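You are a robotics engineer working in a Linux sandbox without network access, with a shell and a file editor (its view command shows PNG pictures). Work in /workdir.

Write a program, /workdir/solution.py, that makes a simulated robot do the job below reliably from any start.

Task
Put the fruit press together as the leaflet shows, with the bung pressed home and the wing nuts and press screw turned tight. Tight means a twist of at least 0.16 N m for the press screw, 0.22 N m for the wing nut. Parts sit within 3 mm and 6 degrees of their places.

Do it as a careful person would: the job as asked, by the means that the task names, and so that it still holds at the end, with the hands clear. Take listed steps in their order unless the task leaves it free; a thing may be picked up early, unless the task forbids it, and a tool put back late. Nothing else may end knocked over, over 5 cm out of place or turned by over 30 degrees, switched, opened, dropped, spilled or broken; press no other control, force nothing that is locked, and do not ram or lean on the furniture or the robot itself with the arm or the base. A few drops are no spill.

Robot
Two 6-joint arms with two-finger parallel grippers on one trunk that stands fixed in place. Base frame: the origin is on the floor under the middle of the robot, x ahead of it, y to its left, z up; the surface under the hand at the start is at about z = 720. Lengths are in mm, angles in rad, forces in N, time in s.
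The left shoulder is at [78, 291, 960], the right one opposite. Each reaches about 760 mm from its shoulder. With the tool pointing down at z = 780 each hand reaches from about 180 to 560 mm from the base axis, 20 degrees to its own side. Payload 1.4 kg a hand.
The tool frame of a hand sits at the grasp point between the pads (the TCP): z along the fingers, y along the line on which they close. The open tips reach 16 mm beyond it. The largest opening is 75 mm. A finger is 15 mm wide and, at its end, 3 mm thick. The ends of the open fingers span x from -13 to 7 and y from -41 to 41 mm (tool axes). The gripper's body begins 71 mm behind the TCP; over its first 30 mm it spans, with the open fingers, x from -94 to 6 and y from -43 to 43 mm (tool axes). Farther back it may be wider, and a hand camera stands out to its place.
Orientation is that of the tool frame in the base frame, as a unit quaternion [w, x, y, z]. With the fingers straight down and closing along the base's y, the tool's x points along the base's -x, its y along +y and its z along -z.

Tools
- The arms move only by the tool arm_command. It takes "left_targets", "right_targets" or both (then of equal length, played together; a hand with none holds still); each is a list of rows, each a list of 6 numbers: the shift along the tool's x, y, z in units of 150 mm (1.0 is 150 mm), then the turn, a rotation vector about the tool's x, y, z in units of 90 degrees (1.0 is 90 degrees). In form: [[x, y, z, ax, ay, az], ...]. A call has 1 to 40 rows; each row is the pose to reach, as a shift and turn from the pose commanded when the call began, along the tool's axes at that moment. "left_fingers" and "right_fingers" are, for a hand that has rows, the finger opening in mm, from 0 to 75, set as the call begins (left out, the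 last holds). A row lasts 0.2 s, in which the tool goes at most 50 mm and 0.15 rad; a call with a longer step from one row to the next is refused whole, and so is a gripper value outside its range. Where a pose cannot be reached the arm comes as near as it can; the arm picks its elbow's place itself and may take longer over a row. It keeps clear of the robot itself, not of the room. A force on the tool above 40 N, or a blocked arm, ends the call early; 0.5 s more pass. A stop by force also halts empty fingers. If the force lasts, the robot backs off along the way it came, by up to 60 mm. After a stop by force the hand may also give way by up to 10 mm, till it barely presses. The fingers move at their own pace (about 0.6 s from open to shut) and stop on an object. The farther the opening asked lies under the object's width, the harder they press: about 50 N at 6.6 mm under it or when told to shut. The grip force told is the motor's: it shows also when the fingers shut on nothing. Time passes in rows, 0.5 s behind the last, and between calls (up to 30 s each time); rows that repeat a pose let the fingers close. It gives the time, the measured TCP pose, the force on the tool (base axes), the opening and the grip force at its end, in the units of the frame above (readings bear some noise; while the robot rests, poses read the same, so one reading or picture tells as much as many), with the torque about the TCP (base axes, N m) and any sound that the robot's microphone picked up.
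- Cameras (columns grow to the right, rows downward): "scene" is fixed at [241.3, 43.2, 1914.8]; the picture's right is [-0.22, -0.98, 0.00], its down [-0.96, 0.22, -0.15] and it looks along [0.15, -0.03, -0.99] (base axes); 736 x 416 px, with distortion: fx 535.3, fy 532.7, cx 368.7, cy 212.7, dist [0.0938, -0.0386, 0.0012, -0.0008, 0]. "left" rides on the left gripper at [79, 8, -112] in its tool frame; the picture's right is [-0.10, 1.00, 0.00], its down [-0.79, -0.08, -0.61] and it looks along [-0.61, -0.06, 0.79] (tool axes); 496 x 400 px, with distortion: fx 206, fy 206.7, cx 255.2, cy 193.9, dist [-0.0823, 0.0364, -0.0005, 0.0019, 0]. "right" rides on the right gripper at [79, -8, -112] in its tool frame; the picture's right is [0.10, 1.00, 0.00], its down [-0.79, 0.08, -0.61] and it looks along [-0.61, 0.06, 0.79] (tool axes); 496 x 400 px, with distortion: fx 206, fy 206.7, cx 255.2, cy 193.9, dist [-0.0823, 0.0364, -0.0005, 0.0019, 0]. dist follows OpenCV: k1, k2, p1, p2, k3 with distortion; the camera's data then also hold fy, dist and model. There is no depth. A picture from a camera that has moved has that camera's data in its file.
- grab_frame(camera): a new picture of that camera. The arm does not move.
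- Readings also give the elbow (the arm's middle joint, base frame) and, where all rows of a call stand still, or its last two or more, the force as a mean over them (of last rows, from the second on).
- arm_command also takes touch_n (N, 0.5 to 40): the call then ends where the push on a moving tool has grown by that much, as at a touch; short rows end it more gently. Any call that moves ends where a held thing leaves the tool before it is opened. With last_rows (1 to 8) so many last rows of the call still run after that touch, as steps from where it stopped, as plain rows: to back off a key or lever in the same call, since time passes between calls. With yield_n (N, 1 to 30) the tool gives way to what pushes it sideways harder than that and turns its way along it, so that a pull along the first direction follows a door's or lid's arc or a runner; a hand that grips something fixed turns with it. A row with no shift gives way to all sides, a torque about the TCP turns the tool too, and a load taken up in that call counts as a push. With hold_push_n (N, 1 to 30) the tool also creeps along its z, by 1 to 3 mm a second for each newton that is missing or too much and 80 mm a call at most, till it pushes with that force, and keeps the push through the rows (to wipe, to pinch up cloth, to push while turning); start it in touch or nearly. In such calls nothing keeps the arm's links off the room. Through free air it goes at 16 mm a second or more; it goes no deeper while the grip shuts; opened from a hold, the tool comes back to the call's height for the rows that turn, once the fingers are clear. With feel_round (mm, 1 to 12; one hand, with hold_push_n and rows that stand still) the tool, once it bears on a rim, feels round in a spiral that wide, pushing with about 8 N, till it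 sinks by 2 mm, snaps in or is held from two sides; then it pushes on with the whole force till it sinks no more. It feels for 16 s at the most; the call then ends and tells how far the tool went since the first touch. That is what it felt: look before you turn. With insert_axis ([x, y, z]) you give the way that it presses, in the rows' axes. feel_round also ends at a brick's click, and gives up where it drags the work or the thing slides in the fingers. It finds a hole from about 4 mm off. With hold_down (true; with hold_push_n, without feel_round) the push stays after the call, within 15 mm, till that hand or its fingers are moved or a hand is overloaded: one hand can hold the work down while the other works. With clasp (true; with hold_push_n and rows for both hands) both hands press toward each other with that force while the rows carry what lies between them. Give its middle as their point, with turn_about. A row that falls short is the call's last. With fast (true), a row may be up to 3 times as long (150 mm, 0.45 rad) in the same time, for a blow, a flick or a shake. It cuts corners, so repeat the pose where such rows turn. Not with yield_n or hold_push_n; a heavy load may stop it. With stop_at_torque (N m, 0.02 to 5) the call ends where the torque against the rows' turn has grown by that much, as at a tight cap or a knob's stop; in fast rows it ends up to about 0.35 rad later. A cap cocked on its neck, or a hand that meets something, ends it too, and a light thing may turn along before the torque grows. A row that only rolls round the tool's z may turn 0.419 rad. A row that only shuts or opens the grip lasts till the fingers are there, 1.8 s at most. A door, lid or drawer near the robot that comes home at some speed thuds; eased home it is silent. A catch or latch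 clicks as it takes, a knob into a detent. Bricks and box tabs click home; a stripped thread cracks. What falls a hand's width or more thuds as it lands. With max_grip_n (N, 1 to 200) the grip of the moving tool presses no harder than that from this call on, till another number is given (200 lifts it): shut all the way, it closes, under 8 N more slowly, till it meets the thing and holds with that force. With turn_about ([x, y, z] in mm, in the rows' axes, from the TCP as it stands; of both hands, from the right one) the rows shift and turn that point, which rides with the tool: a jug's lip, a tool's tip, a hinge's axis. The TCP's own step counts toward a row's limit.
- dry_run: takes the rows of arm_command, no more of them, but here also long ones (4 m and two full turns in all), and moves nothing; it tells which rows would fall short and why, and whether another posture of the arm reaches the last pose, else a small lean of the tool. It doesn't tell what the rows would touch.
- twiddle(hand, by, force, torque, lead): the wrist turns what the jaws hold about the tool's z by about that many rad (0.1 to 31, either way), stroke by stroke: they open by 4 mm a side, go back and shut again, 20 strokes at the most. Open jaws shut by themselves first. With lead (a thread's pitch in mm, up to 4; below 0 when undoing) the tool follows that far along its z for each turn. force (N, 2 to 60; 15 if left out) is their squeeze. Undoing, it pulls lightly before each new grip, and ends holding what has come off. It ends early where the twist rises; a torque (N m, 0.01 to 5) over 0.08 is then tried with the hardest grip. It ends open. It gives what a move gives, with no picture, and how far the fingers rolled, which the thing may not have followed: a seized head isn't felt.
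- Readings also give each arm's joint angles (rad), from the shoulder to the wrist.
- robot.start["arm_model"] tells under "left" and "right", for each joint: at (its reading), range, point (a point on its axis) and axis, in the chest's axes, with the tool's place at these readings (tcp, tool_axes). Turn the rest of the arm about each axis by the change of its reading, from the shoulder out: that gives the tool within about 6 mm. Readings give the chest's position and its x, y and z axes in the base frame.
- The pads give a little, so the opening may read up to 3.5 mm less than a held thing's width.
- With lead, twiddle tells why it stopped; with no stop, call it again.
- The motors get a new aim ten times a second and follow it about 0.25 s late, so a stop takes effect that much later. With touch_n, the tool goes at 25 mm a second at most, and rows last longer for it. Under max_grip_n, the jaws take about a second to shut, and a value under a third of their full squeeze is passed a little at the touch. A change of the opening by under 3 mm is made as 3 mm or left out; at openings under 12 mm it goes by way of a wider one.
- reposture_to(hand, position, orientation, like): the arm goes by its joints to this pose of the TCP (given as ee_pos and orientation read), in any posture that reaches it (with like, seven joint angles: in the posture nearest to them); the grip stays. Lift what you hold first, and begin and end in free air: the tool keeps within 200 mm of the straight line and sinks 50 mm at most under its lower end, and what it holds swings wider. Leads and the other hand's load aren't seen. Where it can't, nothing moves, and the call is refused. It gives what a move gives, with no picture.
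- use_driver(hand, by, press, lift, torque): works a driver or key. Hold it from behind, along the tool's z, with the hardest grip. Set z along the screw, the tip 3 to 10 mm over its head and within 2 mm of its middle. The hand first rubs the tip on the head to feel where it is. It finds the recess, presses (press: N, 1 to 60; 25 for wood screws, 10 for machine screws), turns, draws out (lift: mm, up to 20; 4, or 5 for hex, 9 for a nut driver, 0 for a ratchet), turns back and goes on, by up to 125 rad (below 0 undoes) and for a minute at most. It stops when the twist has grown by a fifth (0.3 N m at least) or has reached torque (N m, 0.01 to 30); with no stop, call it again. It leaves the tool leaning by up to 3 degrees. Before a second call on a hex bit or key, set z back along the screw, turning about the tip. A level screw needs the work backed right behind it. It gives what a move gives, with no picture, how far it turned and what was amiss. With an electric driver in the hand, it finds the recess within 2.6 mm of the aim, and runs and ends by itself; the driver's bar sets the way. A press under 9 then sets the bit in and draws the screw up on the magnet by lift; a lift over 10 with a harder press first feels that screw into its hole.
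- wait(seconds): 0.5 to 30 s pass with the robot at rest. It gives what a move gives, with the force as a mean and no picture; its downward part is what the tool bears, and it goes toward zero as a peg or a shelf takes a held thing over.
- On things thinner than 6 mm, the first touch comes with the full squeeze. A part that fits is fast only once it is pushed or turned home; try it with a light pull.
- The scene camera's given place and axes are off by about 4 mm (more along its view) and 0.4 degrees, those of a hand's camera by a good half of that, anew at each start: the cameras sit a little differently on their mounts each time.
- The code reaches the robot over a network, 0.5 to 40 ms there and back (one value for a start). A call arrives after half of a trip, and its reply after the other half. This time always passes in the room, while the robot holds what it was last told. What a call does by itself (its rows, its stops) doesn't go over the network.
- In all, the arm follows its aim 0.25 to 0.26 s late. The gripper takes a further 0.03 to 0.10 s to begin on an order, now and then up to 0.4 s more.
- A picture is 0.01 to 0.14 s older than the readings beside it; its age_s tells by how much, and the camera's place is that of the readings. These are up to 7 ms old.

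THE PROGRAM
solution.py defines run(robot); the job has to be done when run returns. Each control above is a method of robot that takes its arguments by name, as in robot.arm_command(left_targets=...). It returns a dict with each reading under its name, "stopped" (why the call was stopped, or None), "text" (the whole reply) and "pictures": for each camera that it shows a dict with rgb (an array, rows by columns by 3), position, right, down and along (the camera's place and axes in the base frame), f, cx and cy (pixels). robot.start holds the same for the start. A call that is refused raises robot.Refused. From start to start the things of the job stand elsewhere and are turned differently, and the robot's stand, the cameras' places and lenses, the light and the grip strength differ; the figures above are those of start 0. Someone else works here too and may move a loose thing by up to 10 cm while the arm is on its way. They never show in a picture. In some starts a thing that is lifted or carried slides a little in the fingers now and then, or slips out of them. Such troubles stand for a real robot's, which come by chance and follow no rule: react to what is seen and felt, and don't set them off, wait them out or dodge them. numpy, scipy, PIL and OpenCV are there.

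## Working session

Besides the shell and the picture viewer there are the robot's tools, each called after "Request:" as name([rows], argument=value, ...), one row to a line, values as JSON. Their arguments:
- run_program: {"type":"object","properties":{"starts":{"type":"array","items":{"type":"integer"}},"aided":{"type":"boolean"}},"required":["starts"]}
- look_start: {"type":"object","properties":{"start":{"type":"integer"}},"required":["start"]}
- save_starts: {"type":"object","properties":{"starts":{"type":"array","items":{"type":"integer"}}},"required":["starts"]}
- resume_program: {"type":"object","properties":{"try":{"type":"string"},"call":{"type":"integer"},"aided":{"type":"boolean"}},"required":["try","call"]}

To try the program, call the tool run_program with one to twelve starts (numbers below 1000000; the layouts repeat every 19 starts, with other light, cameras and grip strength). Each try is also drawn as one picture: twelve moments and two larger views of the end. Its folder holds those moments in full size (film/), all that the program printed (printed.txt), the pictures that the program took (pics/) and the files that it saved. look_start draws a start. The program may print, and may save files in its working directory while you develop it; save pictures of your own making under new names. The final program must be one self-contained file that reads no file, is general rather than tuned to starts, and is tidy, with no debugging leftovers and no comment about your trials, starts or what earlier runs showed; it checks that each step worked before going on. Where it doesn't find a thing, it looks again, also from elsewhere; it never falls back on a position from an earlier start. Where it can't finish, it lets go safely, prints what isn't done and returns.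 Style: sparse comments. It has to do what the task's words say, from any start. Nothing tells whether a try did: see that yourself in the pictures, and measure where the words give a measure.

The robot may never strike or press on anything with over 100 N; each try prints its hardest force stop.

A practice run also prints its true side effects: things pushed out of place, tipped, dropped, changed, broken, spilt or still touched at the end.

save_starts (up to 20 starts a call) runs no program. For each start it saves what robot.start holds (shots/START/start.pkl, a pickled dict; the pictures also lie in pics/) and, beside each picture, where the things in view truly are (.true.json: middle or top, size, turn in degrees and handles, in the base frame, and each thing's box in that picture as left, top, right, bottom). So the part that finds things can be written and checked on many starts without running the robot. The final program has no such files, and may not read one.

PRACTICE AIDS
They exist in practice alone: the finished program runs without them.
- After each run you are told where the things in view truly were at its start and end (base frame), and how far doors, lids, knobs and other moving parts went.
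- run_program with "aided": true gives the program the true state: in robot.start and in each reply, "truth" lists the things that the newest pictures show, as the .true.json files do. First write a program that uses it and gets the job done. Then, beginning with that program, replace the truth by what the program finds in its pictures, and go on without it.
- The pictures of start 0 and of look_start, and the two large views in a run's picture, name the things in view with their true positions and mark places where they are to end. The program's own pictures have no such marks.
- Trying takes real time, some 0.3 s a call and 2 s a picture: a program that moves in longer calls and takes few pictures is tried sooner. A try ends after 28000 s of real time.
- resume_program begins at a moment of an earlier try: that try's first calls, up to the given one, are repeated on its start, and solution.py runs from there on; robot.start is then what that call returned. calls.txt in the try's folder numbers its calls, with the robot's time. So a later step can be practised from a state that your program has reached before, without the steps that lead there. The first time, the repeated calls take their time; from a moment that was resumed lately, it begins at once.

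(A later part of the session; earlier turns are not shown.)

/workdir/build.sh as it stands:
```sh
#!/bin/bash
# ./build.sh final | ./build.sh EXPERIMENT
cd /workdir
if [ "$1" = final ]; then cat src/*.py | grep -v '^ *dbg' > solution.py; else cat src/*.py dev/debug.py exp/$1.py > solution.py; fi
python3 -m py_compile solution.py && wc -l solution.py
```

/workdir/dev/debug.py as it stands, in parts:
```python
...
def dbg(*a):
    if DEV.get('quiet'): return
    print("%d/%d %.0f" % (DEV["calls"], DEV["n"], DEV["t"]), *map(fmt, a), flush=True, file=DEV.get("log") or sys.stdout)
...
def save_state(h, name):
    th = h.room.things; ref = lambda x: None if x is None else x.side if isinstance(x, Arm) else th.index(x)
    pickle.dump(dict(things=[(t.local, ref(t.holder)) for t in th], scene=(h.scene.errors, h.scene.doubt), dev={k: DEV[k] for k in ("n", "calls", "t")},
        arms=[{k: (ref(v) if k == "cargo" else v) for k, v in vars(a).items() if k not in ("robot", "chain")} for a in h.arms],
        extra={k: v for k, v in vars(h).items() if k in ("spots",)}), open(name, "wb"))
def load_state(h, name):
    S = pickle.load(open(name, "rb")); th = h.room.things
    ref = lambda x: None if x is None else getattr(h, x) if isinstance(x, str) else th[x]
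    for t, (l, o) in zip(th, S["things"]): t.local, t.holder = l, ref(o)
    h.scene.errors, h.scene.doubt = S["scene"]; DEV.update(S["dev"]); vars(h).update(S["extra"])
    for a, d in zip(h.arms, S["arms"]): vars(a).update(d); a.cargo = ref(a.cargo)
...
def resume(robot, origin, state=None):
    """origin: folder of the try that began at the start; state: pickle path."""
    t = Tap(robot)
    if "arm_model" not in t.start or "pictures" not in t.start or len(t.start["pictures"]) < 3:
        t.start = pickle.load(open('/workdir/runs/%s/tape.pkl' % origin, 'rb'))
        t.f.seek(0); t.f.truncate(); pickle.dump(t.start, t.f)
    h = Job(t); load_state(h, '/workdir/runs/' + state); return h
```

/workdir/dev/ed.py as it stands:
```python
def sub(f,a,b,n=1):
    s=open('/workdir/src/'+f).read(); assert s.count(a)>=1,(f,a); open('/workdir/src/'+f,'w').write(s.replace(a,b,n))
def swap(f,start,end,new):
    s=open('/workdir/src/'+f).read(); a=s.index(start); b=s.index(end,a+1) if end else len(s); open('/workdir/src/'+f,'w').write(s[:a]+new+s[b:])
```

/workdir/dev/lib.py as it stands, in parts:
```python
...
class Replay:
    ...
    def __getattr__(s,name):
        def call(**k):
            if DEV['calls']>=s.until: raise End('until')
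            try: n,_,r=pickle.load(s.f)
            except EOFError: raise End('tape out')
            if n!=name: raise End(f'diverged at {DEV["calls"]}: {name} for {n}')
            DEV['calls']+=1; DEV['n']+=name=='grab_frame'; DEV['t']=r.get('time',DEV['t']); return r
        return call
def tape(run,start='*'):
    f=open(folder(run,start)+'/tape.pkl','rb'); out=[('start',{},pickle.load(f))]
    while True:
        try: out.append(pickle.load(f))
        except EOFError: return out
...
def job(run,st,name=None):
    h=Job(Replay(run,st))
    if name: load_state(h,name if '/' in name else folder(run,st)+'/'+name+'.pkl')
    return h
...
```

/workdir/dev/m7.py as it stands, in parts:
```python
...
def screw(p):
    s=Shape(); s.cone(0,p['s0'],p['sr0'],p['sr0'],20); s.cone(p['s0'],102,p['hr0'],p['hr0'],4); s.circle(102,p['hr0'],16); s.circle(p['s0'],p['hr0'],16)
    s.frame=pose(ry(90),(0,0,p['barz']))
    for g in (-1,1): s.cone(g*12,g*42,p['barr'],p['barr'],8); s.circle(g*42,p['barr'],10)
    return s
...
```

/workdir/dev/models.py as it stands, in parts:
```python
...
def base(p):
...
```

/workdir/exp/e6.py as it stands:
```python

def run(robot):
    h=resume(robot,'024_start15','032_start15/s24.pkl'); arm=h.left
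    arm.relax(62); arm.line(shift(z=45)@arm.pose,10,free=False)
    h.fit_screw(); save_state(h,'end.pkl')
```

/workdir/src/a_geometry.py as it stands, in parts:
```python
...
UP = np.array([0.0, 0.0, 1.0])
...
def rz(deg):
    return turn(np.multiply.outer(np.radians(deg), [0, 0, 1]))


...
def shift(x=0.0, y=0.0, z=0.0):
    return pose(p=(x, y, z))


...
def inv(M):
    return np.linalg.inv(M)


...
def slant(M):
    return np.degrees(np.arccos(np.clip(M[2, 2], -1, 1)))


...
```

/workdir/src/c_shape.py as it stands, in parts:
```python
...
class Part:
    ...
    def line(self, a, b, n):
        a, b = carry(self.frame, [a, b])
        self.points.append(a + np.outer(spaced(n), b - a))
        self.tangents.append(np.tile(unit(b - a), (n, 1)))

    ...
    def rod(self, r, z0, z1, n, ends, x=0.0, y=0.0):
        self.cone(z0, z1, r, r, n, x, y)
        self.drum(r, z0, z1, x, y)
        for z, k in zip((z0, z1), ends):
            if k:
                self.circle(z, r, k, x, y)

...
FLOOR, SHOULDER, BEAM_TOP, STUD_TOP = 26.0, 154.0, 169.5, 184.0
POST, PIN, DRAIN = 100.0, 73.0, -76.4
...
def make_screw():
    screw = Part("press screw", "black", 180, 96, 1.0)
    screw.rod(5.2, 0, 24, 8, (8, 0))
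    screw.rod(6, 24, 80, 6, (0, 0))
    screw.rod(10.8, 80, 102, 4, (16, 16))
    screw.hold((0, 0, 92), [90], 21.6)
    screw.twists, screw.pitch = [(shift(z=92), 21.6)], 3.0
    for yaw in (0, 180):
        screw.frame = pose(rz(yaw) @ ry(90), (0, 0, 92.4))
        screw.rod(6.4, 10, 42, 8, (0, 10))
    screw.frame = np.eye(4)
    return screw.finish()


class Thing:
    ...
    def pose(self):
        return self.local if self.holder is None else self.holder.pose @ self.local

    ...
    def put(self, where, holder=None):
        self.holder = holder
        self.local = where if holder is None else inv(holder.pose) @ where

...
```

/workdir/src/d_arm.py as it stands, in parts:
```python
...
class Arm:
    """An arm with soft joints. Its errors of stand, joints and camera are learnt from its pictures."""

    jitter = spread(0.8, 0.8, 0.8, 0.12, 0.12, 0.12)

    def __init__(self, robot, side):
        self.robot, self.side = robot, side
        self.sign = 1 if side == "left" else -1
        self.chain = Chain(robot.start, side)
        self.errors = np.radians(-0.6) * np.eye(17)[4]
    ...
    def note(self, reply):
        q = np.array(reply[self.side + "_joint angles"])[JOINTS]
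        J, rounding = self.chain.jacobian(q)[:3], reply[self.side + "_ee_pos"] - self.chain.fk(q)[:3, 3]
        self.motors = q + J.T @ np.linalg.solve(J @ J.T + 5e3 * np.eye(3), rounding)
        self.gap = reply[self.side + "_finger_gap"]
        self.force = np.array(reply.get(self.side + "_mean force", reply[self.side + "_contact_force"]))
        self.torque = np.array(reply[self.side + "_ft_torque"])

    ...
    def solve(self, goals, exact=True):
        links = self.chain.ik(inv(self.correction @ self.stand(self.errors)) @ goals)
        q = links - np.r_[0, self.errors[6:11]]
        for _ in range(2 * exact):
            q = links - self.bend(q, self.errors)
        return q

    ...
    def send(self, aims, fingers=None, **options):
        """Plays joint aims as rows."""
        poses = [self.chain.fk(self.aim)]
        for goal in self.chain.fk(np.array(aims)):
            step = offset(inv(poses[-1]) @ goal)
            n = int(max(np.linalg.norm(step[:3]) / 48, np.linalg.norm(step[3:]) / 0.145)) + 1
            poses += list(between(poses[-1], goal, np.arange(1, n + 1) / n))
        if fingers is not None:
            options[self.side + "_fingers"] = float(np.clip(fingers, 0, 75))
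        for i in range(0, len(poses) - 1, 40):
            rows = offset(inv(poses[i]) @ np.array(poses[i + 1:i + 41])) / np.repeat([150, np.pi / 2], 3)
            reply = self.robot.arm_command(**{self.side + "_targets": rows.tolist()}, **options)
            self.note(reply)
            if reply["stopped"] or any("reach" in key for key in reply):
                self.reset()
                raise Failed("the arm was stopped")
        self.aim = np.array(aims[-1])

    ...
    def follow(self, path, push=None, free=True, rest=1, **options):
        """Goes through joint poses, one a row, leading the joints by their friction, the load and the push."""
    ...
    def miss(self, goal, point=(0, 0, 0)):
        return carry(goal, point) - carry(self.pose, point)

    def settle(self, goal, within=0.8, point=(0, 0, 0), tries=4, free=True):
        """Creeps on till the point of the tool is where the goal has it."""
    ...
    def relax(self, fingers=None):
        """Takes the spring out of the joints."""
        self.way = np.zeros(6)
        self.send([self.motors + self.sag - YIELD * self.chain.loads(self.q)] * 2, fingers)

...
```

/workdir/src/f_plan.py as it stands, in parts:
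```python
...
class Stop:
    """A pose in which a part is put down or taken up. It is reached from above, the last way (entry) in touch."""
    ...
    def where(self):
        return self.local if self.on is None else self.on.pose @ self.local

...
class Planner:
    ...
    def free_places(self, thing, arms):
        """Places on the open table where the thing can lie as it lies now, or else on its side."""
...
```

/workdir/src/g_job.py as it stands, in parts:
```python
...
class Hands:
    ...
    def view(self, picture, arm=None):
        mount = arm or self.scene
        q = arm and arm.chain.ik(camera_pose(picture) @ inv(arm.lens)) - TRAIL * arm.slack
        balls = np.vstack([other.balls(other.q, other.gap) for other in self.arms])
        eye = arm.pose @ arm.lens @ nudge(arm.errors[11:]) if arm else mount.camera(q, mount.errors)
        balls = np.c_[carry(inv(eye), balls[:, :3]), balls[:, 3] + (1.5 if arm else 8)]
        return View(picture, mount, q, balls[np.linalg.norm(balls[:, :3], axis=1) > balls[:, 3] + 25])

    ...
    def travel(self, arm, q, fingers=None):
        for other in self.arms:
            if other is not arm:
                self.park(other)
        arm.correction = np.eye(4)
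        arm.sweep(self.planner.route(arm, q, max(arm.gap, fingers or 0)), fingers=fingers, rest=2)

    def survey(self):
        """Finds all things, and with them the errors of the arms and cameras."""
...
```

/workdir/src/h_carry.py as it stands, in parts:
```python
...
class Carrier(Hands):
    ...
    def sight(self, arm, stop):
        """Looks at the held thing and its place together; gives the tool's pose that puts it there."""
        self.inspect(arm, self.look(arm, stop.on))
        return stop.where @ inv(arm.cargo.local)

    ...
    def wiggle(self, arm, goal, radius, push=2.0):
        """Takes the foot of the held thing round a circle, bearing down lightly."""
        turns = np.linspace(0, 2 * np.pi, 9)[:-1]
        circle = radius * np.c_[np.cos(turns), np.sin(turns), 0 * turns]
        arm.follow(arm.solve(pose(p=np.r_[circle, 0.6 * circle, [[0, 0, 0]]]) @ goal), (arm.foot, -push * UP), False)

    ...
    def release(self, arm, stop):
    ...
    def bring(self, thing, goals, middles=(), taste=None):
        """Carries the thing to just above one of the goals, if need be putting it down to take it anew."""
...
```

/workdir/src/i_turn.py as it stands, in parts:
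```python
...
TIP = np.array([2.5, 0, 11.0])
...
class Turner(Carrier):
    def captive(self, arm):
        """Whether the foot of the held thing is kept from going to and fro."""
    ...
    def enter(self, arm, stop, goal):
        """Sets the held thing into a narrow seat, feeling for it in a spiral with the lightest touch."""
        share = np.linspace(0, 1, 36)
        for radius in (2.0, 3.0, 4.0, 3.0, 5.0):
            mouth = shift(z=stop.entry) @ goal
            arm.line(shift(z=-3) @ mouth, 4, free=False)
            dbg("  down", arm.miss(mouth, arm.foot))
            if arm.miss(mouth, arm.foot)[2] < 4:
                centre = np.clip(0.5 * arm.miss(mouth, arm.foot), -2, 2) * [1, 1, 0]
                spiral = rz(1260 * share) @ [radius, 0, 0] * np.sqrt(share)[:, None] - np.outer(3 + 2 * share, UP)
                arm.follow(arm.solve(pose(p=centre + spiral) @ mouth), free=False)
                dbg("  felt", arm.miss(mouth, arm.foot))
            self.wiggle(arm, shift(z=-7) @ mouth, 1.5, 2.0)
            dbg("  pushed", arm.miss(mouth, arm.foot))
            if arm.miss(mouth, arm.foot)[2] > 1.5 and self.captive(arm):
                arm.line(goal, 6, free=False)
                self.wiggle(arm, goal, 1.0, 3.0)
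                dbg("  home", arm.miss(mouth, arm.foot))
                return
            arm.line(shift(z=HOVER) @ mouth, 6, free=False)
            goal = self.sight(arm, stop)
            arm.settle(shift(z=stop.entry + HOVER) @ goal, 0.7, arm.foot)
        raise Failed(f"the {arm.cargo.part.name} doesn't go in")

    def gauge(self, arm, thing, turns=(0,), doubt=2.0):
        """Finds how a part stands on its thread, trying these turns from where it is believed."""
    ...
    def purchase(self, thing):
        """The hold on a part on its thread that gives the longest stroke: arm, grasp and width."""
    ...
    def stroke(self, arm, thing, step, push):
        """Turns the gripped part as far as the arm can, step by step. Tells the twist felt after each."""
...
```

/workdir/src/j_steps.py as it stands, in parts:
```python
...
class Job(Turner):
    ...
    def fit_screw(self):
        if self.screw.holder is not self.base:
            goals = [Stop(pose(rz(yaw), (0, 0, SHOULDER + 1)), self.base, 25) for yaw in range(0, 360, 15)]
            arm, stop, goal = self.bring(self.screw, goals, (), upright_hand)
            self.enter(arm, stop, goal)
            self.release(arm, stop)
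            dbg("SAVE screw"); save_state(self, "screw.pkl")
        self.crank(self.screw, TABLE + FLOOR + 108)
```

View /workdir/tmp/a.png

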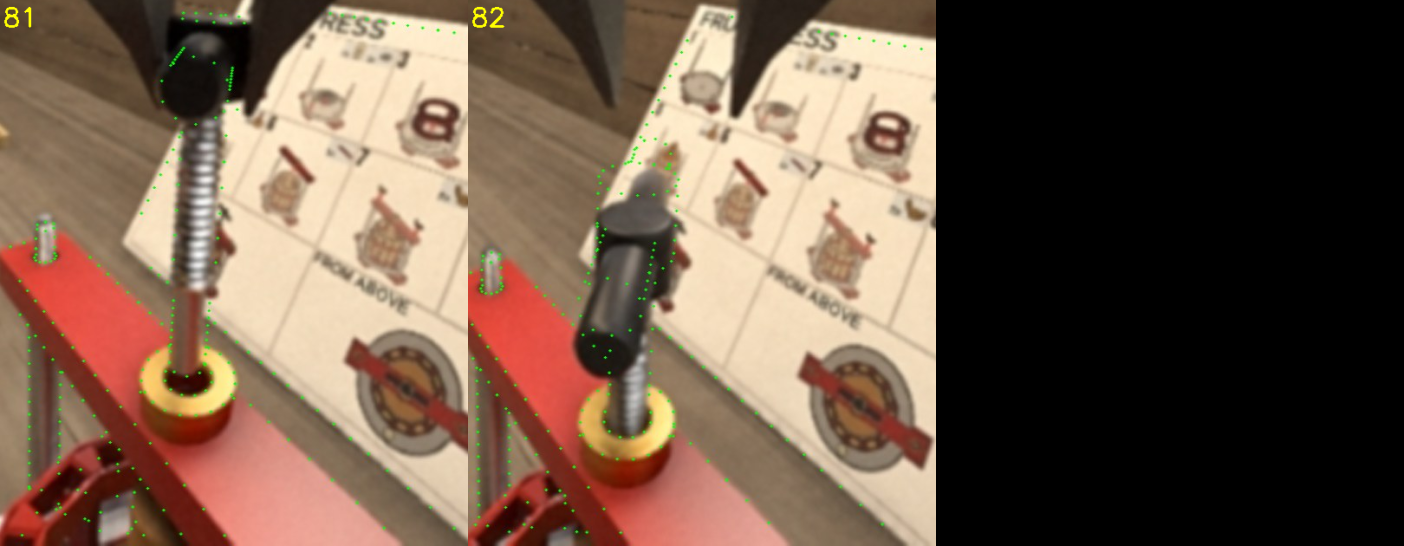

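```bash
cd /workdir/dev; cat snaps.py; cat > m9.py <<'EOF'
from lib import *
for run in (35,36):
    T=tape(run,15); pics=[r for n,k,r in T if n=='grab_frame']
    h=job(24,15); load_state(h,'/workdir/runs/032_start15/s24.pkl'); arm=h.right
    r=pics[-1]; last=[x for n,k,x in T if n=='arm_command'][-1]; arm.note(last)
    h.snap=lambda a=None: h.view(r['pictures']['right'],arm)
    h.screw.put(h.base.pose@pose(rz(45),(0,0,145)),h.base)
    h.gauge(arm,h.screw,np.arange(0,180,15),16)
EOF
python3 m9.py
```

```text
# snaps.py RUN START : pickles (view, state) for every dbg_view of a run -> tmp/vRUN_START.pkl
from lib import *
run,st=sys.argv[1:3]; until=int(sys.argv[3]) if len(sys.argv)>3 else 1e9
out=[]
def hook(G,room,v):
    th=room.things; ref=lambda x: None if x is None else x.side if isinstance(x,G['Arm']) else th.index(x)
    out.append(dict(n=DEV['n'],side=v.mount.side,view={k:a for k,a in vars(v).items() if k not in('mount','maps','root','rgb')},rgb=v.rgb.astype(np.float16),
        things=[(t.local,ref(t.holder)) for t in th],arms=[{k:(ref(a_) if k=='cargo' else a_) for k,a_ in vars(a).items() if k not in('robot','chain')} for a in room.arms]))
    out[-1]=pickle.loads(pickle.dumps(out[-1]))
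replay(run,st,until,hook); pickle.dump(out,open(f'/workdir/tmp/v{run}_{st}.pkl','wb'))
490/76 728   camera [ 2.82  2.77 -0.64] [-0.36  0.24  0.22] 23.75 40.46 {}
490/76 728   gauge press screw[495.1 100.1 864.0 yaw 87.0 slant 0.0] 0.37 0.58
490/76 728   camera [ 2.35  1.75 -1.13] [-0.32  0.26  0.11] 38.28 47.08 {}
490/76 728   gauge press screw[495.1 100.1 863.3 yaw 45.5 slant 0.0] 0.55 0.72
```

```bash
cd /workdir; PYTHONPATH=dev python3 - <<'EOF'
from ed import *
sub('c_shape.py','screw.rod(5.2, 0, 24, 8, (8, 0))','screw.rod(4.7, 0, 24, 8, (8, 0))')
sub('j_steps.py','(0, 0, SHOULDER + 1)), self.base, 25)','(0, 0, SHOULDER - 10.5)), self.base, 36.5)')
EOF
./build.sh e6
```

```text
2225 solution.py
```

Request:
resume_program(try="032_start15", call=490)

```text
start 15: the program crashed; ended at 750 s after 13 calls; force stops 0; side effects: none; picture: runs/037_start15/film.png
truly, at the start (base frame, mm): strainer disc middle [362.0, 477.0, 730.0], turned -93.0 degrees; basket cage middle [527.0, 370.0, 756.0], turned -107.0 degrees; stave middle [496.0, -82.0, 773.0], turned 0.0 degrees; stave middle [496.0, -124.0, 773.0], turned 0.0 degrees; stave middle [496.0, -166.0, 773.0], turned 0.0 degrees; stave middle [496.0, -208.0, 773.0], turned 0.0 degrees; stave middle [540.0, -82.0, 773.0], turned 0.0 degrees; stave middle [540.0, -124.0, 773.0], turned 0.0 degrees; stave middle [540.0, -166.0, 773.0], turned 0.0 degrees; stave middle [540.0, -208.0, 773.0], turned 0.0 degrees; stave middle [584.0, -82.0, 773.0], turned 0.0 degrees; stave middle [584.0, -124.0, 773.0], turned 0.0 degrees; stave middle [584.0, -166.0, 773.0], turned 0.0 degrees; stave middle [584.0, -208.0, 773.0], turned 0.0 degrees; press ram middle [339.0, 316.0, 764.0], turned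 -107.0 degrees; cross beam middle [349.0, 46.0, 733.0], turned -83.0 degrees
truly, at the end (base frame, mm): strainer disc middle [495.0, 110.0, 756.0], turned -89.0 degrees; basket cage middle [495.0, 111.0, 782.0], turned 90.0 degrees; stave middle [496.0, -82.0, 773.0], turned 0.0 degrees; stave middle [496.0, -124.0, 773.0], turned 0.0 degrees; stave middle [496.0, -166.0, 773.0], turned 0.0 degrees; stave middle [496.0, -208.0, 773.0], turned 0.0 degrees; stave middle [540.0, -82.0, 773.0], turned 0.0 degrees; stave middle [540.0, -124.0, 773.0], turned 0.0 degrees; stave middle [540.0, -166.0, 773.0], turned 0.0 degrees; stave middle [540.0, -208.0, 773.0], turned 0.0 degrees; stave middle [584.0, -82.0, 773.0], turned 0.0 degrees; stave middle [584.0, -124.0, 773.0], turned 0.0 degrees; stave middle [584.0, -166.0, 773.0], turned 0.0 degrees; stave middle [584.0, -208.0, 773.0], turned 0.0 degrees; press ram middle [496.0, 111.0, 810.0], turned -105.0 degrees; cross beam middle [495.0, 109.0, 887.0], turned -90.0 degrees
Traceback (most recent call last):
  File "solution.py", line 2225, in run
    h.fit_screw(); save_state(h,'end.pkl')
    ~~~~~~~~~~~^^
  File "solution.py", line 2147, in fit_screw
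    arm, stop, goal = self.bring(self.screw, goals, (), upright_hand)
                      ~~~~~~~~~~^^^^^^^^^^^^^^^^^^^^^^^^^^^^^^^^^^^^^
  File "solution.py", line 1864, in bring
    self.take(arm, thing, grasp, width)
    ~~~~~~~~~^^^^^^^^^^^^^^^^^^^^^^^^^^
  File "solution.py", line 1750, in take
    arm.line(shift(z=rise) @ arm.pose, 15, free=False)
    ~~~~~~~~^^^^^^^^^^^^^^^^^^^^^^^^^^^^^^^^^^^^^^^^^^
  File "solution.py", line 763, in line
    self.sweep(path, pace, **options)
    ~~~~~~~~~~^^^^^^^^^^^^^^^^^^^^^^^
  File "solution.py", line 756, in sweep
    self.follow(np.transpose([np.interp(marks, length, joint) for joint in fine.T]), **options)
    ~~~~~~~~~~~^^^^^^^^^^^^^^^^^^^^^^^^^^^^^^^^^^^^^^^^^^^^^^^^^^^^^^^^^^^^^^^^^^^^^^^^^^^^^^^^
  File "solution.py", line 737, in follow
    self.send(aims, **options)
    ~~~~~~~~~^^^^^^^^^^^^^^^^^
  File "solution.py", line 703, in send
    raise Failed("the arm was stopped")
<run_path>.Failed: the arm was stopped
```

```bash
cd /workdir; f=$(ls -d runs/*|tail -1)/log.txt; echo $f; grep -v 'weigh' $f | cut -d' ' -f1,3- | cut -c1-150 | sed -n '/settled/,$p' | head -90
```

```text
runs/037_start15/log.txt
```

```bash
cd /workdir; cut -c1-220 runs/037_start15/log.txt; cd dev; python3 - <<'EOF'
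from lib import *
T=tape(37,15)
for n,k,r in T[-4:]: print(n, {a:(np.round(b,3).tolist() if a.startswith('right') and ('joint' in a or 'pos' in a) else b) for a,b in r.items() if a in('right_joint angles','right_ee_pos','stopped') or 'reach' in a}, len(k.get('right_targets',[])))
EOF
```

```text
492/76 731 plan press screw 2.12 carries 1 right tilts (hd 90 tilt 45) (hd 45 tilt 45) width 21.60 to [495.1 100.1 863.3 yaw 44.8 slant 0.0]
495/77 740   camera [ 0.31 -1.29 -0.26] [0.02 0.24 0.19] 387.67 377.14 block[388.5 -230.8 719.4 yaw -0.1 slant 0.0]
495/77 740   spot press screw[388.5 -230.9 723.2 yaw 90.0 slant 0.3] 0.68 50 0.33
497/78 742   camera [-0.42 -2.09 -1.6 ] [-0.02  0.16  0.18] 198.93 200.34 block[388.0 -231.2 719.4 yaw 0.1 slant 0.0]
497/78 742   spot press screw[387.7 -231.2 723.2 yaw 90.3 slant 0.5] 0.50 67 0.06
500/78 747   at grasp [-0.33 -0.25 -0.11]
501/78 748   gap 20.80 21.60
502/78 749 STOPPED stopped in row 6 (right hand): the held thing left the tool; the commanded pose is now the measured one []
arm_command {'stopped': None, 'right_ee_pos': [388.5, -222.5, 816.0], 'right_joint angles': [-0.026, 0.464, 0.0, 2.018, 0.703, 0.791, -1.583]} 3
arm_command {'stopped': None, 'right_ee_pos': [388.3, -223.4, 815.6], 'right_joint angles': [-0.028, 0.466, 0.0, 2.018, 0.703, 0.791, -1.585]} 2
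arm_command {'stopped': 'stopped in row 6 (right hand): the held thing left the tool; the commanded pose is now the measured one', 'right_ee_pos': [395.8, -227.2, 884.3], 'right_joint angles': [-0.038, 0.342, 0.0, 1.881, 0.953, 0.791, -1.6]} 12
reposture_to {'stopped': None, 'right_ee_pos': [395.2, -226.9, 884.1], 'right_joint angles': [-0.038, 0.342, 0.0, 1.883, 0.955, 0.791, -1.6]} 0
```

```bash
cd /workdir; sed -i 's/h.fit_screw();/h.attempt(h.fit_screw);/' exp/e6.py; ./build.sh e6
```

```text
2225 solution.py
```

Request:
resume_program(try="032_start15", call=490)

```text
start 15: the program ran to its end; ended at 874 s after 95 calls; force stops 0; side effects: none; picture: runs/038_start15/film.png
truly, at the start (base frame, mm): strainer disc middle [362.0, 477.0, 730.0], turned -93.0 degrees; basket cage middle [527.0, 370.0, 756.0], turned -107.0 degrees; stave middle [496.0, -82.0, 773.0], turned 0.0 degrees; stave middle [496.0, -124.0, 773.0], turned 0.0 degrees; stave middle [496.0, -166.0, 773.0], turned 0.0 degrees; stave middle [496.0, -208.0, 773.0], turned 0.0 degrees; stave middle [540.0, -82.0, 773.0], turned 0.0 degrees; stave middle [540.0, -124.0, 773.0], turned 0.0 degrees; stave middle [540.0, -166.0, 773.0], turned 0.0 degrees; stave middle [540.0, -208.0, 773.0], turned 0.0 degrees; stave middle [584.0, -82.0, 773.0], turned 0.0 degrees; stave middle [584.0, -124.0, 773.0], turned 0.0 degrees; stave middle [584.0, -166.0, 773.0], turned 0.0 degrees; stave middle [584.0, -208.0, 773.0], turned 0.0 degrees; press ram middle [339.0, 316.0, 764.0], turned -107.0 degrees; cross beam middle [349.0, 46.0, 733.0], turned -83.0 degrees
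truly, at the end (base frame, mm): strainer disc middle [495.0, 110.0, 756.0], turned -89.0 degrees; basket cage middle [495.0, 111.0, 782.0], turned 90.0 degrees; stave middle [496.0, -82.0, 773.0], turned 0.0 degrees; stave middle [496.0, -124.0, 773.0], turned 0.0 degrees; stave middle [496.0, -166.0, 773.0], turned 0.0 degrees; stave middle [496.0, -208.0, 773.0], turned 0.0 degrees; stave middle [540.0, -82.0, 773.0], turned 0.0 degrees; stave middle [540.0, -124.0, 773.0], turned 0.0 degrees; stave middle [540.0, -166.0, 773.0], turned 0.0 degrees; stave middle [540.0, -208.0, 773.0], turned 0.0 degrees; stave middle [584.0, -82.0, 773.0], turned 0.0 degrees; stave middle [584.0, -124.0, 773.0], turned 0.0 degrees; stave middle [584.0, -166.0, 773.0], turned 0.0 degrees; stave middle [584.0, -208.0, 773.0], turned 0.0 degrees; press ram middle [496.0, 111.0, 810.0], turned -105.0 degrees; cross beam middle [495.0, 109.0, 887.0], turned -90.0 degrees
```

```bash
cd /workdir; f=$(ls -d runs/*|tail -1)/log.txt; echo $f; grep -v 'weigh\|camera\|in hand' $f | cut -d' ' -f1,3- | cut -c1-150 | head -90
```

```text
runs/038_start15/log.txt
492/76 plan press screw 2.12 carries 1 right tilts (hd 90 tilt 45) (hd 45 tilt 45) width 21.60 to [495.1 100.1 863.3 yaw 44.8 slant 0.0]
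495/77   spot press screw[387.7 -231.2 723.2 yaw 89.6 slant 0.2] 0.68 50 0.40
497/78   spot press screw[386.9 -232.1 723.3 yaw 90.2 slant 0.3] 0.51 67 0.05
503/78   at grasp [0.61 0.61 0.93]
504/78   gap 20.80 21.60
510/80   off [-5.62 15.1   1.18]
515/81   off [3.59 3.73 4.82]
520/82   off [0.39 1.25 1.41]
522/82   settled [-0.58 -0.19  0.6 ]
523/82   down [-2.52 -0.57  5.09]
524/82   pushed [ 0.96  1.72 20.04]
526/82   play [-2.86  3.46  0.77]
533/83   down [-3.47 -0.92  1.72]
534/83   felt [-2.32  3.02  6.48]
535/83   pushed [ 0.71  1.81 19.5 ]
537/83   play [-3.25  2.34  1.49]
539/83   home [ 0.96  2.46 38.43]
543/84 PLACED press screw[495.3 100.1 863.0 yaw 44.9 slant 0.6] [ 0.1  -0.1  -0.26 -0.3   0.5   0.17] 0.51 74
543/84 PLACED press screw[495.0 100.3 867.4 yaw 45.3 slant 0.5] [ 0.02  0.17  4.13 -0.04  0.49  0.5 ] 0.39 74
544/84 SAVE screw
547/85   gauge press screw[495.1 100.1 863.6 yaw 44.0 slant 0.0] 0.59 0.30
547/85 CRANK left (hd -20 tilt 25) 134.03 9.62
550/85   crank -45.97 8.12 lag 4.15 force 1.25 [-2.27 -1.17 -5.57] 36.19 [ 5.4 -0.4  2.7]
551/85   crank 138.17 6.65 lag 11.33 force 1.98 [ 0.08  7.48 -5.6 ] 26.14 [-2.1 -0.7  0.3]
552/85   crank -30.49 5.25 lag -12.18 force 1.26 [ 1.91  7.71 -6.64] 38.43 [-2.6  3.3  0.3]
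553/85   crank 137.32 3.65 lag 5.80 force 1.64 [ 0.08  4.12 -5.01] 28.00 [-2.8 -1.4 -0.5]
554/85   crank -36.88 2.19 lag -5.59 force 1.31 [-0.51  4.83 -5.2 ] 38.84 [ 4.3 -1.6  1.6]
555/85   crank -62.46 1.98 lag -0.94 force 1.25 [-0.74  2.69 -4.93] 37.62 [2.  0.7 0.9]
559/86   gauge press screw[495.1 100.1 856.7 yaw 99.1 slant 0.0] 0.59 0.23
559/86 CRANK left (hd -30 tilt 25) 189.14 2.73
562/86   crank 169.14 2.57 lag -15.22 force 0.50 [-3.15 -8.11  1.27] 30.05 [ 2.1 -2.1  0.8]
563/86   crank 133.92 2.27 lag -0.89 force 0.50 [ 0.64 -1.44  0.29] 32.07 [-6.4  1.9 -1.8]
564/86   crank 113.03 2.10 lag 6.84 force 0.90 [ 3.04  2.59 -0.39] 29.87 [-5.7  0.9 -1.5]
565/86   crank 99.87 1.99 lag -6.76 force 0.52 [-3.89 -0.08 -1.18] 31.33 [-4.7  0.6 -0.3]
566/86   crank 73.11 1.76 lag -6.22 force 0.50 [-3.34  1.27 -1.17] 32.74 [-3.6  1.4 -1.8]
567/86   crank 46.89 1.55 lag -2.03 force 0.50 [-1.64  0.02 -2.03] 34.88 [-4.2  2.9 -1.6]
568/86   crank 24.86 1.36 lag -1.85 force 0.50 [-2.35  0.16 -2.25] 36.66 [-4.7  1.9 -1.2]
569/86   crank 3.00 1.18 lag 0.75 force 0.55 [-1.78 -0.55 -2.11] 36.94 [-3.7  2.4 -1.6]
570/86   crank -16.24 1.02 lag 2.11 force 0.67 [-1.15 -0.97 -1.77] 36.30 [-5.3  2.9 -1.2]
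571/86   crank -34.13 0.87 lag 0.53 force 0.70 [-0.56  0.01 -2.24] 36.00 [-3.6  3.5 -1. ]
572/86   crank -53.60 0.71 lag 5.42 force 1.02 [-2.46 -1.92 -2.51] 35.48 [ 4.3 -0.6  1.7]
573/86   crank -68.18 0.59 lag 1.84 force 1.13 [-1.27  0.25 -2.99] 35.79 [4.2 0.4 0.7]
574/86   crank -86.34 0.44 lag 0.27 force 1.15 [-0.13 -0.31 -3.59] 34.18 [ 5.  -1.9  1.9]
575/86   crank -106.08 0.27 lag 13.45 force 1.92 [-7.65  0.79 -4.3 ] 33.77 [ 6.8 -1.9  0.8]
576/86   crank -112.63 0.22 lag 13.56 force 2.70 [-7.69  0.91 -4.34] 32.76 [ 9.  -2.9  0.5]
577/86   crank -119.07 0.16 lag 16.07 force 3.63 [-8.97  1.75 -4.38] 32.23 [ 9.2 -3.1 -0.5]
578/86   crank -123.00 0.13 lag 18.52 force 4.70 [-10.17   2.54  -4.13] 31.98 [ 9.5 -4.1  0.1]
579/86   crank -124.48 0.12 lag 18.27 force 5.76 [-10.02   2.57  -4.04] 31.70 [11.4 -4.7  0. ]
580/86   crank -126.21 0.10 lag 19.63 force 6.90 [-10.75   2.74  -3.79] 31.32 [11.1 -4.7  0.4]
581/86   crank -126.59 0.10 lag 18.72 force 7.98 [-10.32   2.51  -3.74] 31.11 [ 9.  -4.3  0.7]
582/86   crank -127.87 0.09 lag 15.20 force 8.86 [-8.76  1.47 -3.91] 30.26 [13.3 -5.5 -0.3]
583/86   crank -132.67 0.05 lag 13.17 force 9.62 [-7.86  1.37 -3.9 ] 29.58 [13.2 -6.   0.9]
```

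```bash
cd /workdir
cat > exp/e7.py <<'EOF'

def run(robot):
    global TIGHT
    h=resume(robot,'024_start15','038_start15/end.pkl'); s=h.screw; arm=h.left
    h.gauge(arm,s,np.arange(0,180,15),3)
    arm,grasp,width=h.purchase(s); h.travel(arm,arm.solve(shift(z=35)@s.pose@grasp),50); h.gauge(arm,s)
    arm.line(s.pose@grasp,8,free=False); arm.settle(s.pose@grasp,1.5,TIP,2,free=False); arm.relax(0); dbg('gap',arm.gap)
    TIGHT=1.1; h.stroke(arm,s,2,0); arm.relax(50); arm.line(shift(z=40)@arm.pose,10,free=False); h.gauge(arm,s)
EOF
./build.sh e7; tail -1 runs/038_start15/calls.txt; grep -n SURVEY runs/024_start15/log.txt | cut -c1-60
```

```text
2228 solution.py
585 873.5 s arm_command
54:25/11 41 SURVEY base[495.1 100.1 719.8 yaw -0.2 slant 0.0
```

Request:
resume_program(try="038_start15", call=585)

```text
start 15: the program crashed; ended at 944 s after 72 calls; force stops 0; side effects: cider screw is still touched; picture: runs/039_start15/film.png
truly, at the start (base frame, mm): strainer disc middle [362.0, 477.0, 730.0], turned -93.0 degrees; basket cage middle [527.0, 370.0, 756.0], turned -107.0 degrees; stave middle [496.0, -82.0, 773.0], turned 0.0 degrees; stave middle [496.0, -124.0, 773.0], turned 0.0 degrees; stave middle [496.0, -166.0, 773.0], turned 0.0 degrees; stave middle [496.0, -208.0, 773.0], turned 0.0 degrees; stave middle [540.0, -82.0, 773.0], turned 0.0 degrees; stave middle [540.0, -124.0, 773.0], turned 0.0 degrees; stave middle [540.0, -166.0, 773.0], turned 0.0 degrees; stave middle [540.0, -208.0, 773.0], turned 0.0 degrees; stave middle [584.0, -82.0, 773.0], turned 0.0 degrees; stave middle [584.0, -124.0, 773.0], turned 0.0 degrees; stave middle [584.0, -166.0, 773.0], turned 0.0 degrees; stave middle [584.0, -208.0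, 773.0], turned 0.0 degrees; press ram middle [339.0, 316.0, 764.0], turned -107.0 degrees; cross beam middle [349.0, 46.0, 733.0], turned -83.0 degrees
truly, at the end (base frame, mm): strainer disc middle [495.0, 110.0, 756.0], turned -89.0 degrees; basket cage middle [495.0, 111.0, 782.0], turned 90.0 degrees; stave middle [496.0, -82.0, 773.0], turned 0.0 degrees; stave middle [496.0, -124.0, 773.0], turned 0.0 degrees; stave middle [496.0, -166.0, 773.0], turned 0.0 degrees; stave middle [496.0, -208.0, 773.0], turned 0.0 degrees; stave middle [540.0, -82.0, 773.0], turned 0.0 degrees; stave middle [540.0, -124.0, 773.0], turned 0.0 degrees; stave middle [540.0, -166.0, 773.0], turned 0.0 degrees; stave middle [540.0, -208.0, 773.0], turned 0.0 degrees; stave middle [584.0, -82.0, 773.0], turned 0.0 degrees; stave middle [584.0, -124.0, 773.0], turned 0.0 degrees; stave middle [584.0, -166.0, 773.0], turned 0.0 degrees; stave middle [584.0, -208.0, 773.0], turned 0.0 degrees; press ram middle [496.0, 111.0, 810.0], turned -105.0 degrees; cross beam middle [495.0, 109.0, 887.0], turned -90.0 degrees
Traceback (most recent call last):
  File "solution.py", line 2228, in run
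    TIGHT=1.1; h.stroke(arm,s,2,0); arm.relax(50); arm.line(shift(z=40)@arm.pose,10,free=False); h.gauge(arm,s)
               ~~~~~~~~^^^^^^^^^^^
  File "solution.py", line 2003, in stroke
    arm.follow(arm.solve(path), (TIP, -push * UP), False)
    ~~~~~~~~~~^^^^^^^^^^^^^^^^^^^^^^^^^^^^^^^^^^^^^^^^^^^
  File "solution.py", line 737, in follow
    self.send(aims, **options)
    ~~~~~~~~~^^^^^^^^^^^^^^^^^
  File "solution.py", line 703, in send
    raise Failed("the arm was stopped")
<run_path>.Failed: the arm was stopped
```

```bash
cd /workdir; f=$(ls -d runs/*|tail -1)/log.txt; echo $f; grep -v 'weigh\|camera\|in hand' $f | cut -d' ' -f3- | cut -c1-100 | paste - - - | head -40
PYTHONPATH=dev python3 - <<'EOF'
from ed import *
sub('i_turn.py','''            if arm.miss(mouth, arm.foot)[2] > 1.5 and self.captive(arm):
''','''            depth = arm.miss(mouth, arm.foot)[2]
            if depth > 8 or depth > 1.5 and self.captive(arm):
''')
EOF
cat > exp/e8.py <<'EOF'

def run(robot):
    h=resume(robot,'024_start15','024_start15/survey.pkl'); b=h.base; bung=h.bung
    seat=shift(DRAIN,0,FLOOR-7.2)
    goals=[Stop(seat@pose(rz(yaw)),b,7.2) for yaw in (0,120,240)]
    arm,stop,goal=h.bring(bung,goals,h.planner.free_places(bung,h.arms))
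    dbg('SAVE hover'); save_state(h,'hover.pkl')
    mouth=shift(z=7.2)@goal
    arm.line(shift(z=-3)@mouth,4,free=False); dbg('down',arm.miss(mouth,arm.foot)); h.sight(arm,stop); dbg('seen',arm.miss(shift(z=7.2)@stop.where@inv(bung.local),arm.foot))
    h.wiggle(arm,shift(z=-5)@mouth,2,0.5); dbg('wiggled',arm.miss(mouth,arm.foot))
    h.wiggle(arm,shift(z=-7)@mouth,1.5,2); dbg('wiggled',arm.miss(mouth,arm.foot))
    h.captive(arm)
    for f in (2,4,6,8,11,14,17,20,23,26):
        arm.follow([arm.solve(goal)]*2,(arm.foot,-f*UP),False,rest=2); dbg('push',f,arm.miss(mouth,arm.foot),slant(bung.pose),arm.force)
    for f in (18,10,3): arm.follow([arm.solve(goal)],(arm.foot,-f*UP),False)
    dbg('eased',arm.miss(mouth,arm.foot))
    h.release(arm,stop)
EOF
./build.sh e8
```

```text
runs/039_start15/log.txt
  gauge press screw[495.1 100.1 854.7 yaw -134.4 slant 0.0] 0.51 0.08	  gauge press screw[495.1 100.1 854.6 yaw -134.4 slant 0.0] 0.43 0.56	gap 20.50
  twist 2.00 0.28 -0.68 20.50	  twist 4.00 0.30 -0.69 20.20	  twist 6.00 0.29 -0.63 20.50
  twist 8.00 0.30 -1.04 20.50	  twist 10.00 0.36 -0.91 20.50	  twist 12.00 0.37 -1.11 20.50
  twist 14.00 0.45 -1.10 20.50	  twist 16.00 0.31 -1.15 20.20	  twist 18.00 0.48 -1.49 20.50
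  twist 20.00 0.49 -1.72 20.50	  twist 22.00 0.75 -2.18 20.80	  twist 24.00 0.86 -2.51 20.80
  twist 26.00 0.77 -2.34 21.10	  twist 28.00 0.70 -1.77 20.80	  twist 30.00 0.65 -1.43 20.80
  twist 32.00 0.67 -1.93 20.80	  twist 34.00 0.76 -2.24 20.80	  twist 36.00 0.78 -2.06 20.80
  twist 38.00 0.70 -1.86 20.50	  twist 40.00 0.50 -1.27 20.50	  twist 42.00 0.63 -1.93 20.50
  twist 44.00 0.55 -1.57 20.50	  twist 46.00 0.58 -1.74 20.50	  twist 48.00 0.66 -1.83 20.20
  twist 50.00 0.67 -1.91 20.20	  twist 52.00 0.66 -2.06 20.20	  twist 54.00 0.66 -2.21 20.20
  twist 56.00 0.59 -2.10 20.20	  twist 58.00 0.43 -1.23 20.20	  twist 60.00 0.46 -1.23 20.20
  twist 62.00 0.51 -1.37 20.20	  twist 64.00 0.48 -1.39 20.00	  twist 66.00 0.57 -1.54 20.00
  twist 68.00 0.57 -1.81 20.00	  twist 70.00 0.57 -1.65 20.20	  twist 72.00 0.56 -1.75 20.20
  twist 74.00 0.47 -1.52 20.00	  twist 76.00 0.21 -0.28 20.00	  twist 78.00 0.29 -0.75 20.00
  twist 80.00 0.29 -0.85 20.00	  twist 82.00 0.34 -0.94 20.00	  twist 84.00 0.39 -1.02 20.00
  twist 86.00 0.43 -1.05 20.00	  twist 88.00 0.43 -1.15 20.00	  twist 90.00 0.44 -1.26 20.00
  twist 92.00 0.29 -0.77 19.70	  twist 94.00 0.15 0.21 20.00	  twist 96.00 0.17 0.03 20.00
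  twist 98.00 0.20 -0.20 20.00	  twist 100.00 0.23 -0.39 20.00	  twist 102.00 0.33 -0.50 20.00
  twist 104.00 0.38 -0.75 20.00	  twist 106.00 0.39 -0.71 20.00	  twist 108.00 0.25 -0.25 20.00
  twist 110.00 0.13 -0.10 20.00	  twist 112.00 0.22 0.13 19.70	  twist 114.00 0.24 0.01 20.00
  twist 116.00 0.25 -0.25 20.00	  twist 118.00 0.31 -0.34 20.00	  twist 120.00 0.28 -0.51 20.00
  twist 122.00 0.34 -0.23 20.00	  twist 124.00 0.35 -0.64 19.70	  twist 126.00 0.15 0.40 19.40
  twist 128.00 0.13 0.56 19.20	  twist 130.00 0.19 0.02 19.20	STOPPED stopped in row 2 (left hand): the held thing left the tool; the commanded pose is now the me
2238 solution.py
```

Request:
resume_program(try="024_start15", call=25)

```text
start 15: the program ran to its end; ended at 137 s after 57 calls; force stops 0; side effects: none; picture: runs/040_start15/film.png
truly, at the start (base frame, mm): strainer disc middle [362.0, 477.0, 730.0], turned -93.0 degrees; basket cage middle [527.0, 370.0, 756.0], turned -107.0 degrees; stave middle [496.0, -82.0, 773.0], turned 0.0 degrees; stave middle [496.0, -124.0, 773.0], turned 0.0 degrees; stave middle [496.0, -166.0, 773.0], turned 0.0 degrees; stave middle [496.0, -208.0, 773.0], turned 0.0 degrees; stave middle [540.0, -82.0, 773.0], turned 0.0 degrees; stave middle [540.0, -124.0, 773.0], turned 0.0 degrees; stave middle [540.0, -166.0, 773.0], turned 0.0 degrees; stave middle [540.0, -208.0, 773.0], turned 0.0 degrees; stave middle [584.0, -82.0, 773.0], turned 0.0 degrees; stave middle [584.0, -124.0, 773.0], turned 0.0 degrees; stave middle [584.0, -166.0, 773.0], turned 0.0 degrees; stave middle [584.0, -208.0, 773.0], turned 0.0 degrees; press ram middle [339.0, 316.0, 764.0], turned -107.0 degrees; cross beam middle [349.0, 46.0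, 733.0], turned -83.0 degrees
truly, at the end (base frame, mm): strainer disc middle [362.0, 477.0, 730.0], turned -93.0 degrees; basket cage middle [527.0, 370.0, 756.0], turned -107.0 degrees; stave middle [496.0, -82.0, 773.0], turned 0.0 degrees; stave middle [496.0, -124.0, 773.0], turned 0.0 degrees; stave middle [496.0, -166.0, 773.0], turned 0.0 degrees; stave middle [496.0, -208.0, 773.0], turned 0.0 degrees; stave middle [540.0, -82.0, 773.0], turned 0.0 degrees; stave middle [540.0, -124.0, 773.0], turned 0.0 degrees; stave middle [540.0, -166.0, 773.0], turned 0.0 degrees; stave middle [540.0, -208.0, 773.0], turned 0.0 degrees; stave middle [584.0, -82.0, 773.0], turned 0.0 degrees; stave middle [584.0, -124.0, 773.0], turned 0.0 degrees; stave middle [584.0, -166.0, 773.0], turned 0.0 degrees; stave middle [584.0, -208.0, 773.0], turned 0.0 degrees; press ram middle [339.0, 316.0, 764.0], turned -107.0 degrees; cross beam middle [349.0, 46.0, 733.0], turned -83.0 degrees
```

```bash
cd /workdir; f=$(ls -d runs/*|tail -1)/log.txt; echo $f; grep -v 'weigh\|camera' $f | cut -d' ' -f1,3- | cut -c1-150
```

```text
runs/040_start15/log.txt
25/11 plan bung 7.33 carries 2 right tilts (hd -3 tilt 45) (hd -90 tilt 45) width 18 to [450.0 -314.2 729.0 yaw -90.0 slant 90.0]
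27/12   alike [21.21 -2.65]
27/12   spot bung[398.8 5.4 729.4 yaw -3.8 slant 90.0] 0.85 35 0.75
29/13   alike [18.    8.58]
29/13   spot bung[398.6 5.8 729.5 yaw -4.2 slant 90.0] 0.66 45 0.00
30/13   at grasp [0.17 0.56 0.9 ]
31/13   gap 15.40 18
34/14   in hand [ 0.06  0.03  0.08  0.02 -3.17  0.15] 0.44 0.50 39
35/14   settled [-0.61  0.74  1.32]
36/14   lower -2 [-0.75  0.56 -3.38] [-1.9 -0.3  4. ]
37/14   wiggle [ 0.36  0.98 -2.96] [ 0.3 -0.3  3.7]
41/14 plan bung 3.49 carries 1 right tilts (hd -90 tilt -25) (hd -0 tilt 65) width 18 to [418.7 100.5 738.6 yaw -0.2 slant 0.0]
43/15   alike [17.7   4.39]
43/15   spot bung[454.0 -312.1 729.0 yaw -89.2 slant 90.0] 0.58 56 0.81
45/16   alike [24.48 -5.25]
45/16   spot bung[454.0 -312.9 729.0 yaw -88.8 slant 90.0] 0.69 57 0.42
50/16   at grasp [-0.54 -0.1  -2.15]
51/16   gap 15.70 18
54/17   in hand [-1.27  0.58 -0.6  -0.19  0.91  0.13] 0.27 0.56 43
56/18   in hand [ 0.22 -0.21 -0.26  0.09  0.46 -0.11] 0.61 0.61 33
56/18   off [0.91 0.02 1.78]
58/18   settled [-0.11 -0.15  0.64]
58/18 SAVE hover
59/18 down [0.5  0.68 0.38]
60/19   in hand [  0.76  -0.06   0.51   0.02 -11.38  -0.  ] 0.55 0.71 18
60/19 seen [-5.75  0.36 -1.98]
61/19 wiggled [-0.25 -1.49  1.6 ]
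62/19 wiggled [-0.69 -1.96  2.39]
64/19   play [-0.09  0.6  -0.6 ]
65/19 push 2 [-1.63 -0.64  2.73] 11.66 [-1.9  -2.61  3.85]
66/19 push 4 [-1.11 -0.99  3.27] 11.64 [-1.64 -2.57  5.85]
67/19 push 6 [-0.52 -0.59  4.41] 11.54 [-1.46 -1.81  7.35]
68/19 push 8 [ 0.15 -0.65  5.29] 11.44 [-0.41 -1.28  8.78]
69/19 push 11 [ 0.44 -0.09  5.99] 11.36 [0.95 0.36 9.91]
70/19 push 14 [0.9  0.84 7.72] 11.23 [-0.12  0.37 12.44]
71/19 push 17 [1.33 1.21 9.19] 11.10 [-0.51  0.69 14.77]
72/19 SOUND [('heard', 'snap')]
72/19 push 20 [ 2.25  0.61 13.12] 10.31 [ 0.36  0.97 16.04]
73/19 push 23 [ 4.03  2.23 15.78] 9.72 [ 1.76  0.22 17.95]
74/19 push 26 [ 4.53  2.86 16.51] 9.62 [ 2.56  0.48 20.4 ]
77/19 eased [ 0.18 -0.97  8.15]
81/20 PLACED bung[418.8 100.5 738.0 yaw -0.2 slant 1.2] [ 0.06 -0.   -0.59 -0.    1.23  0.  ] 0.45 27
81/20 PLACED bung[418.7 100.6 746.2 yaw -0.2 slant 0.3] [-0.01  0.1   7.63  0.26 -0.09 -0.  ] 0.08 32
```

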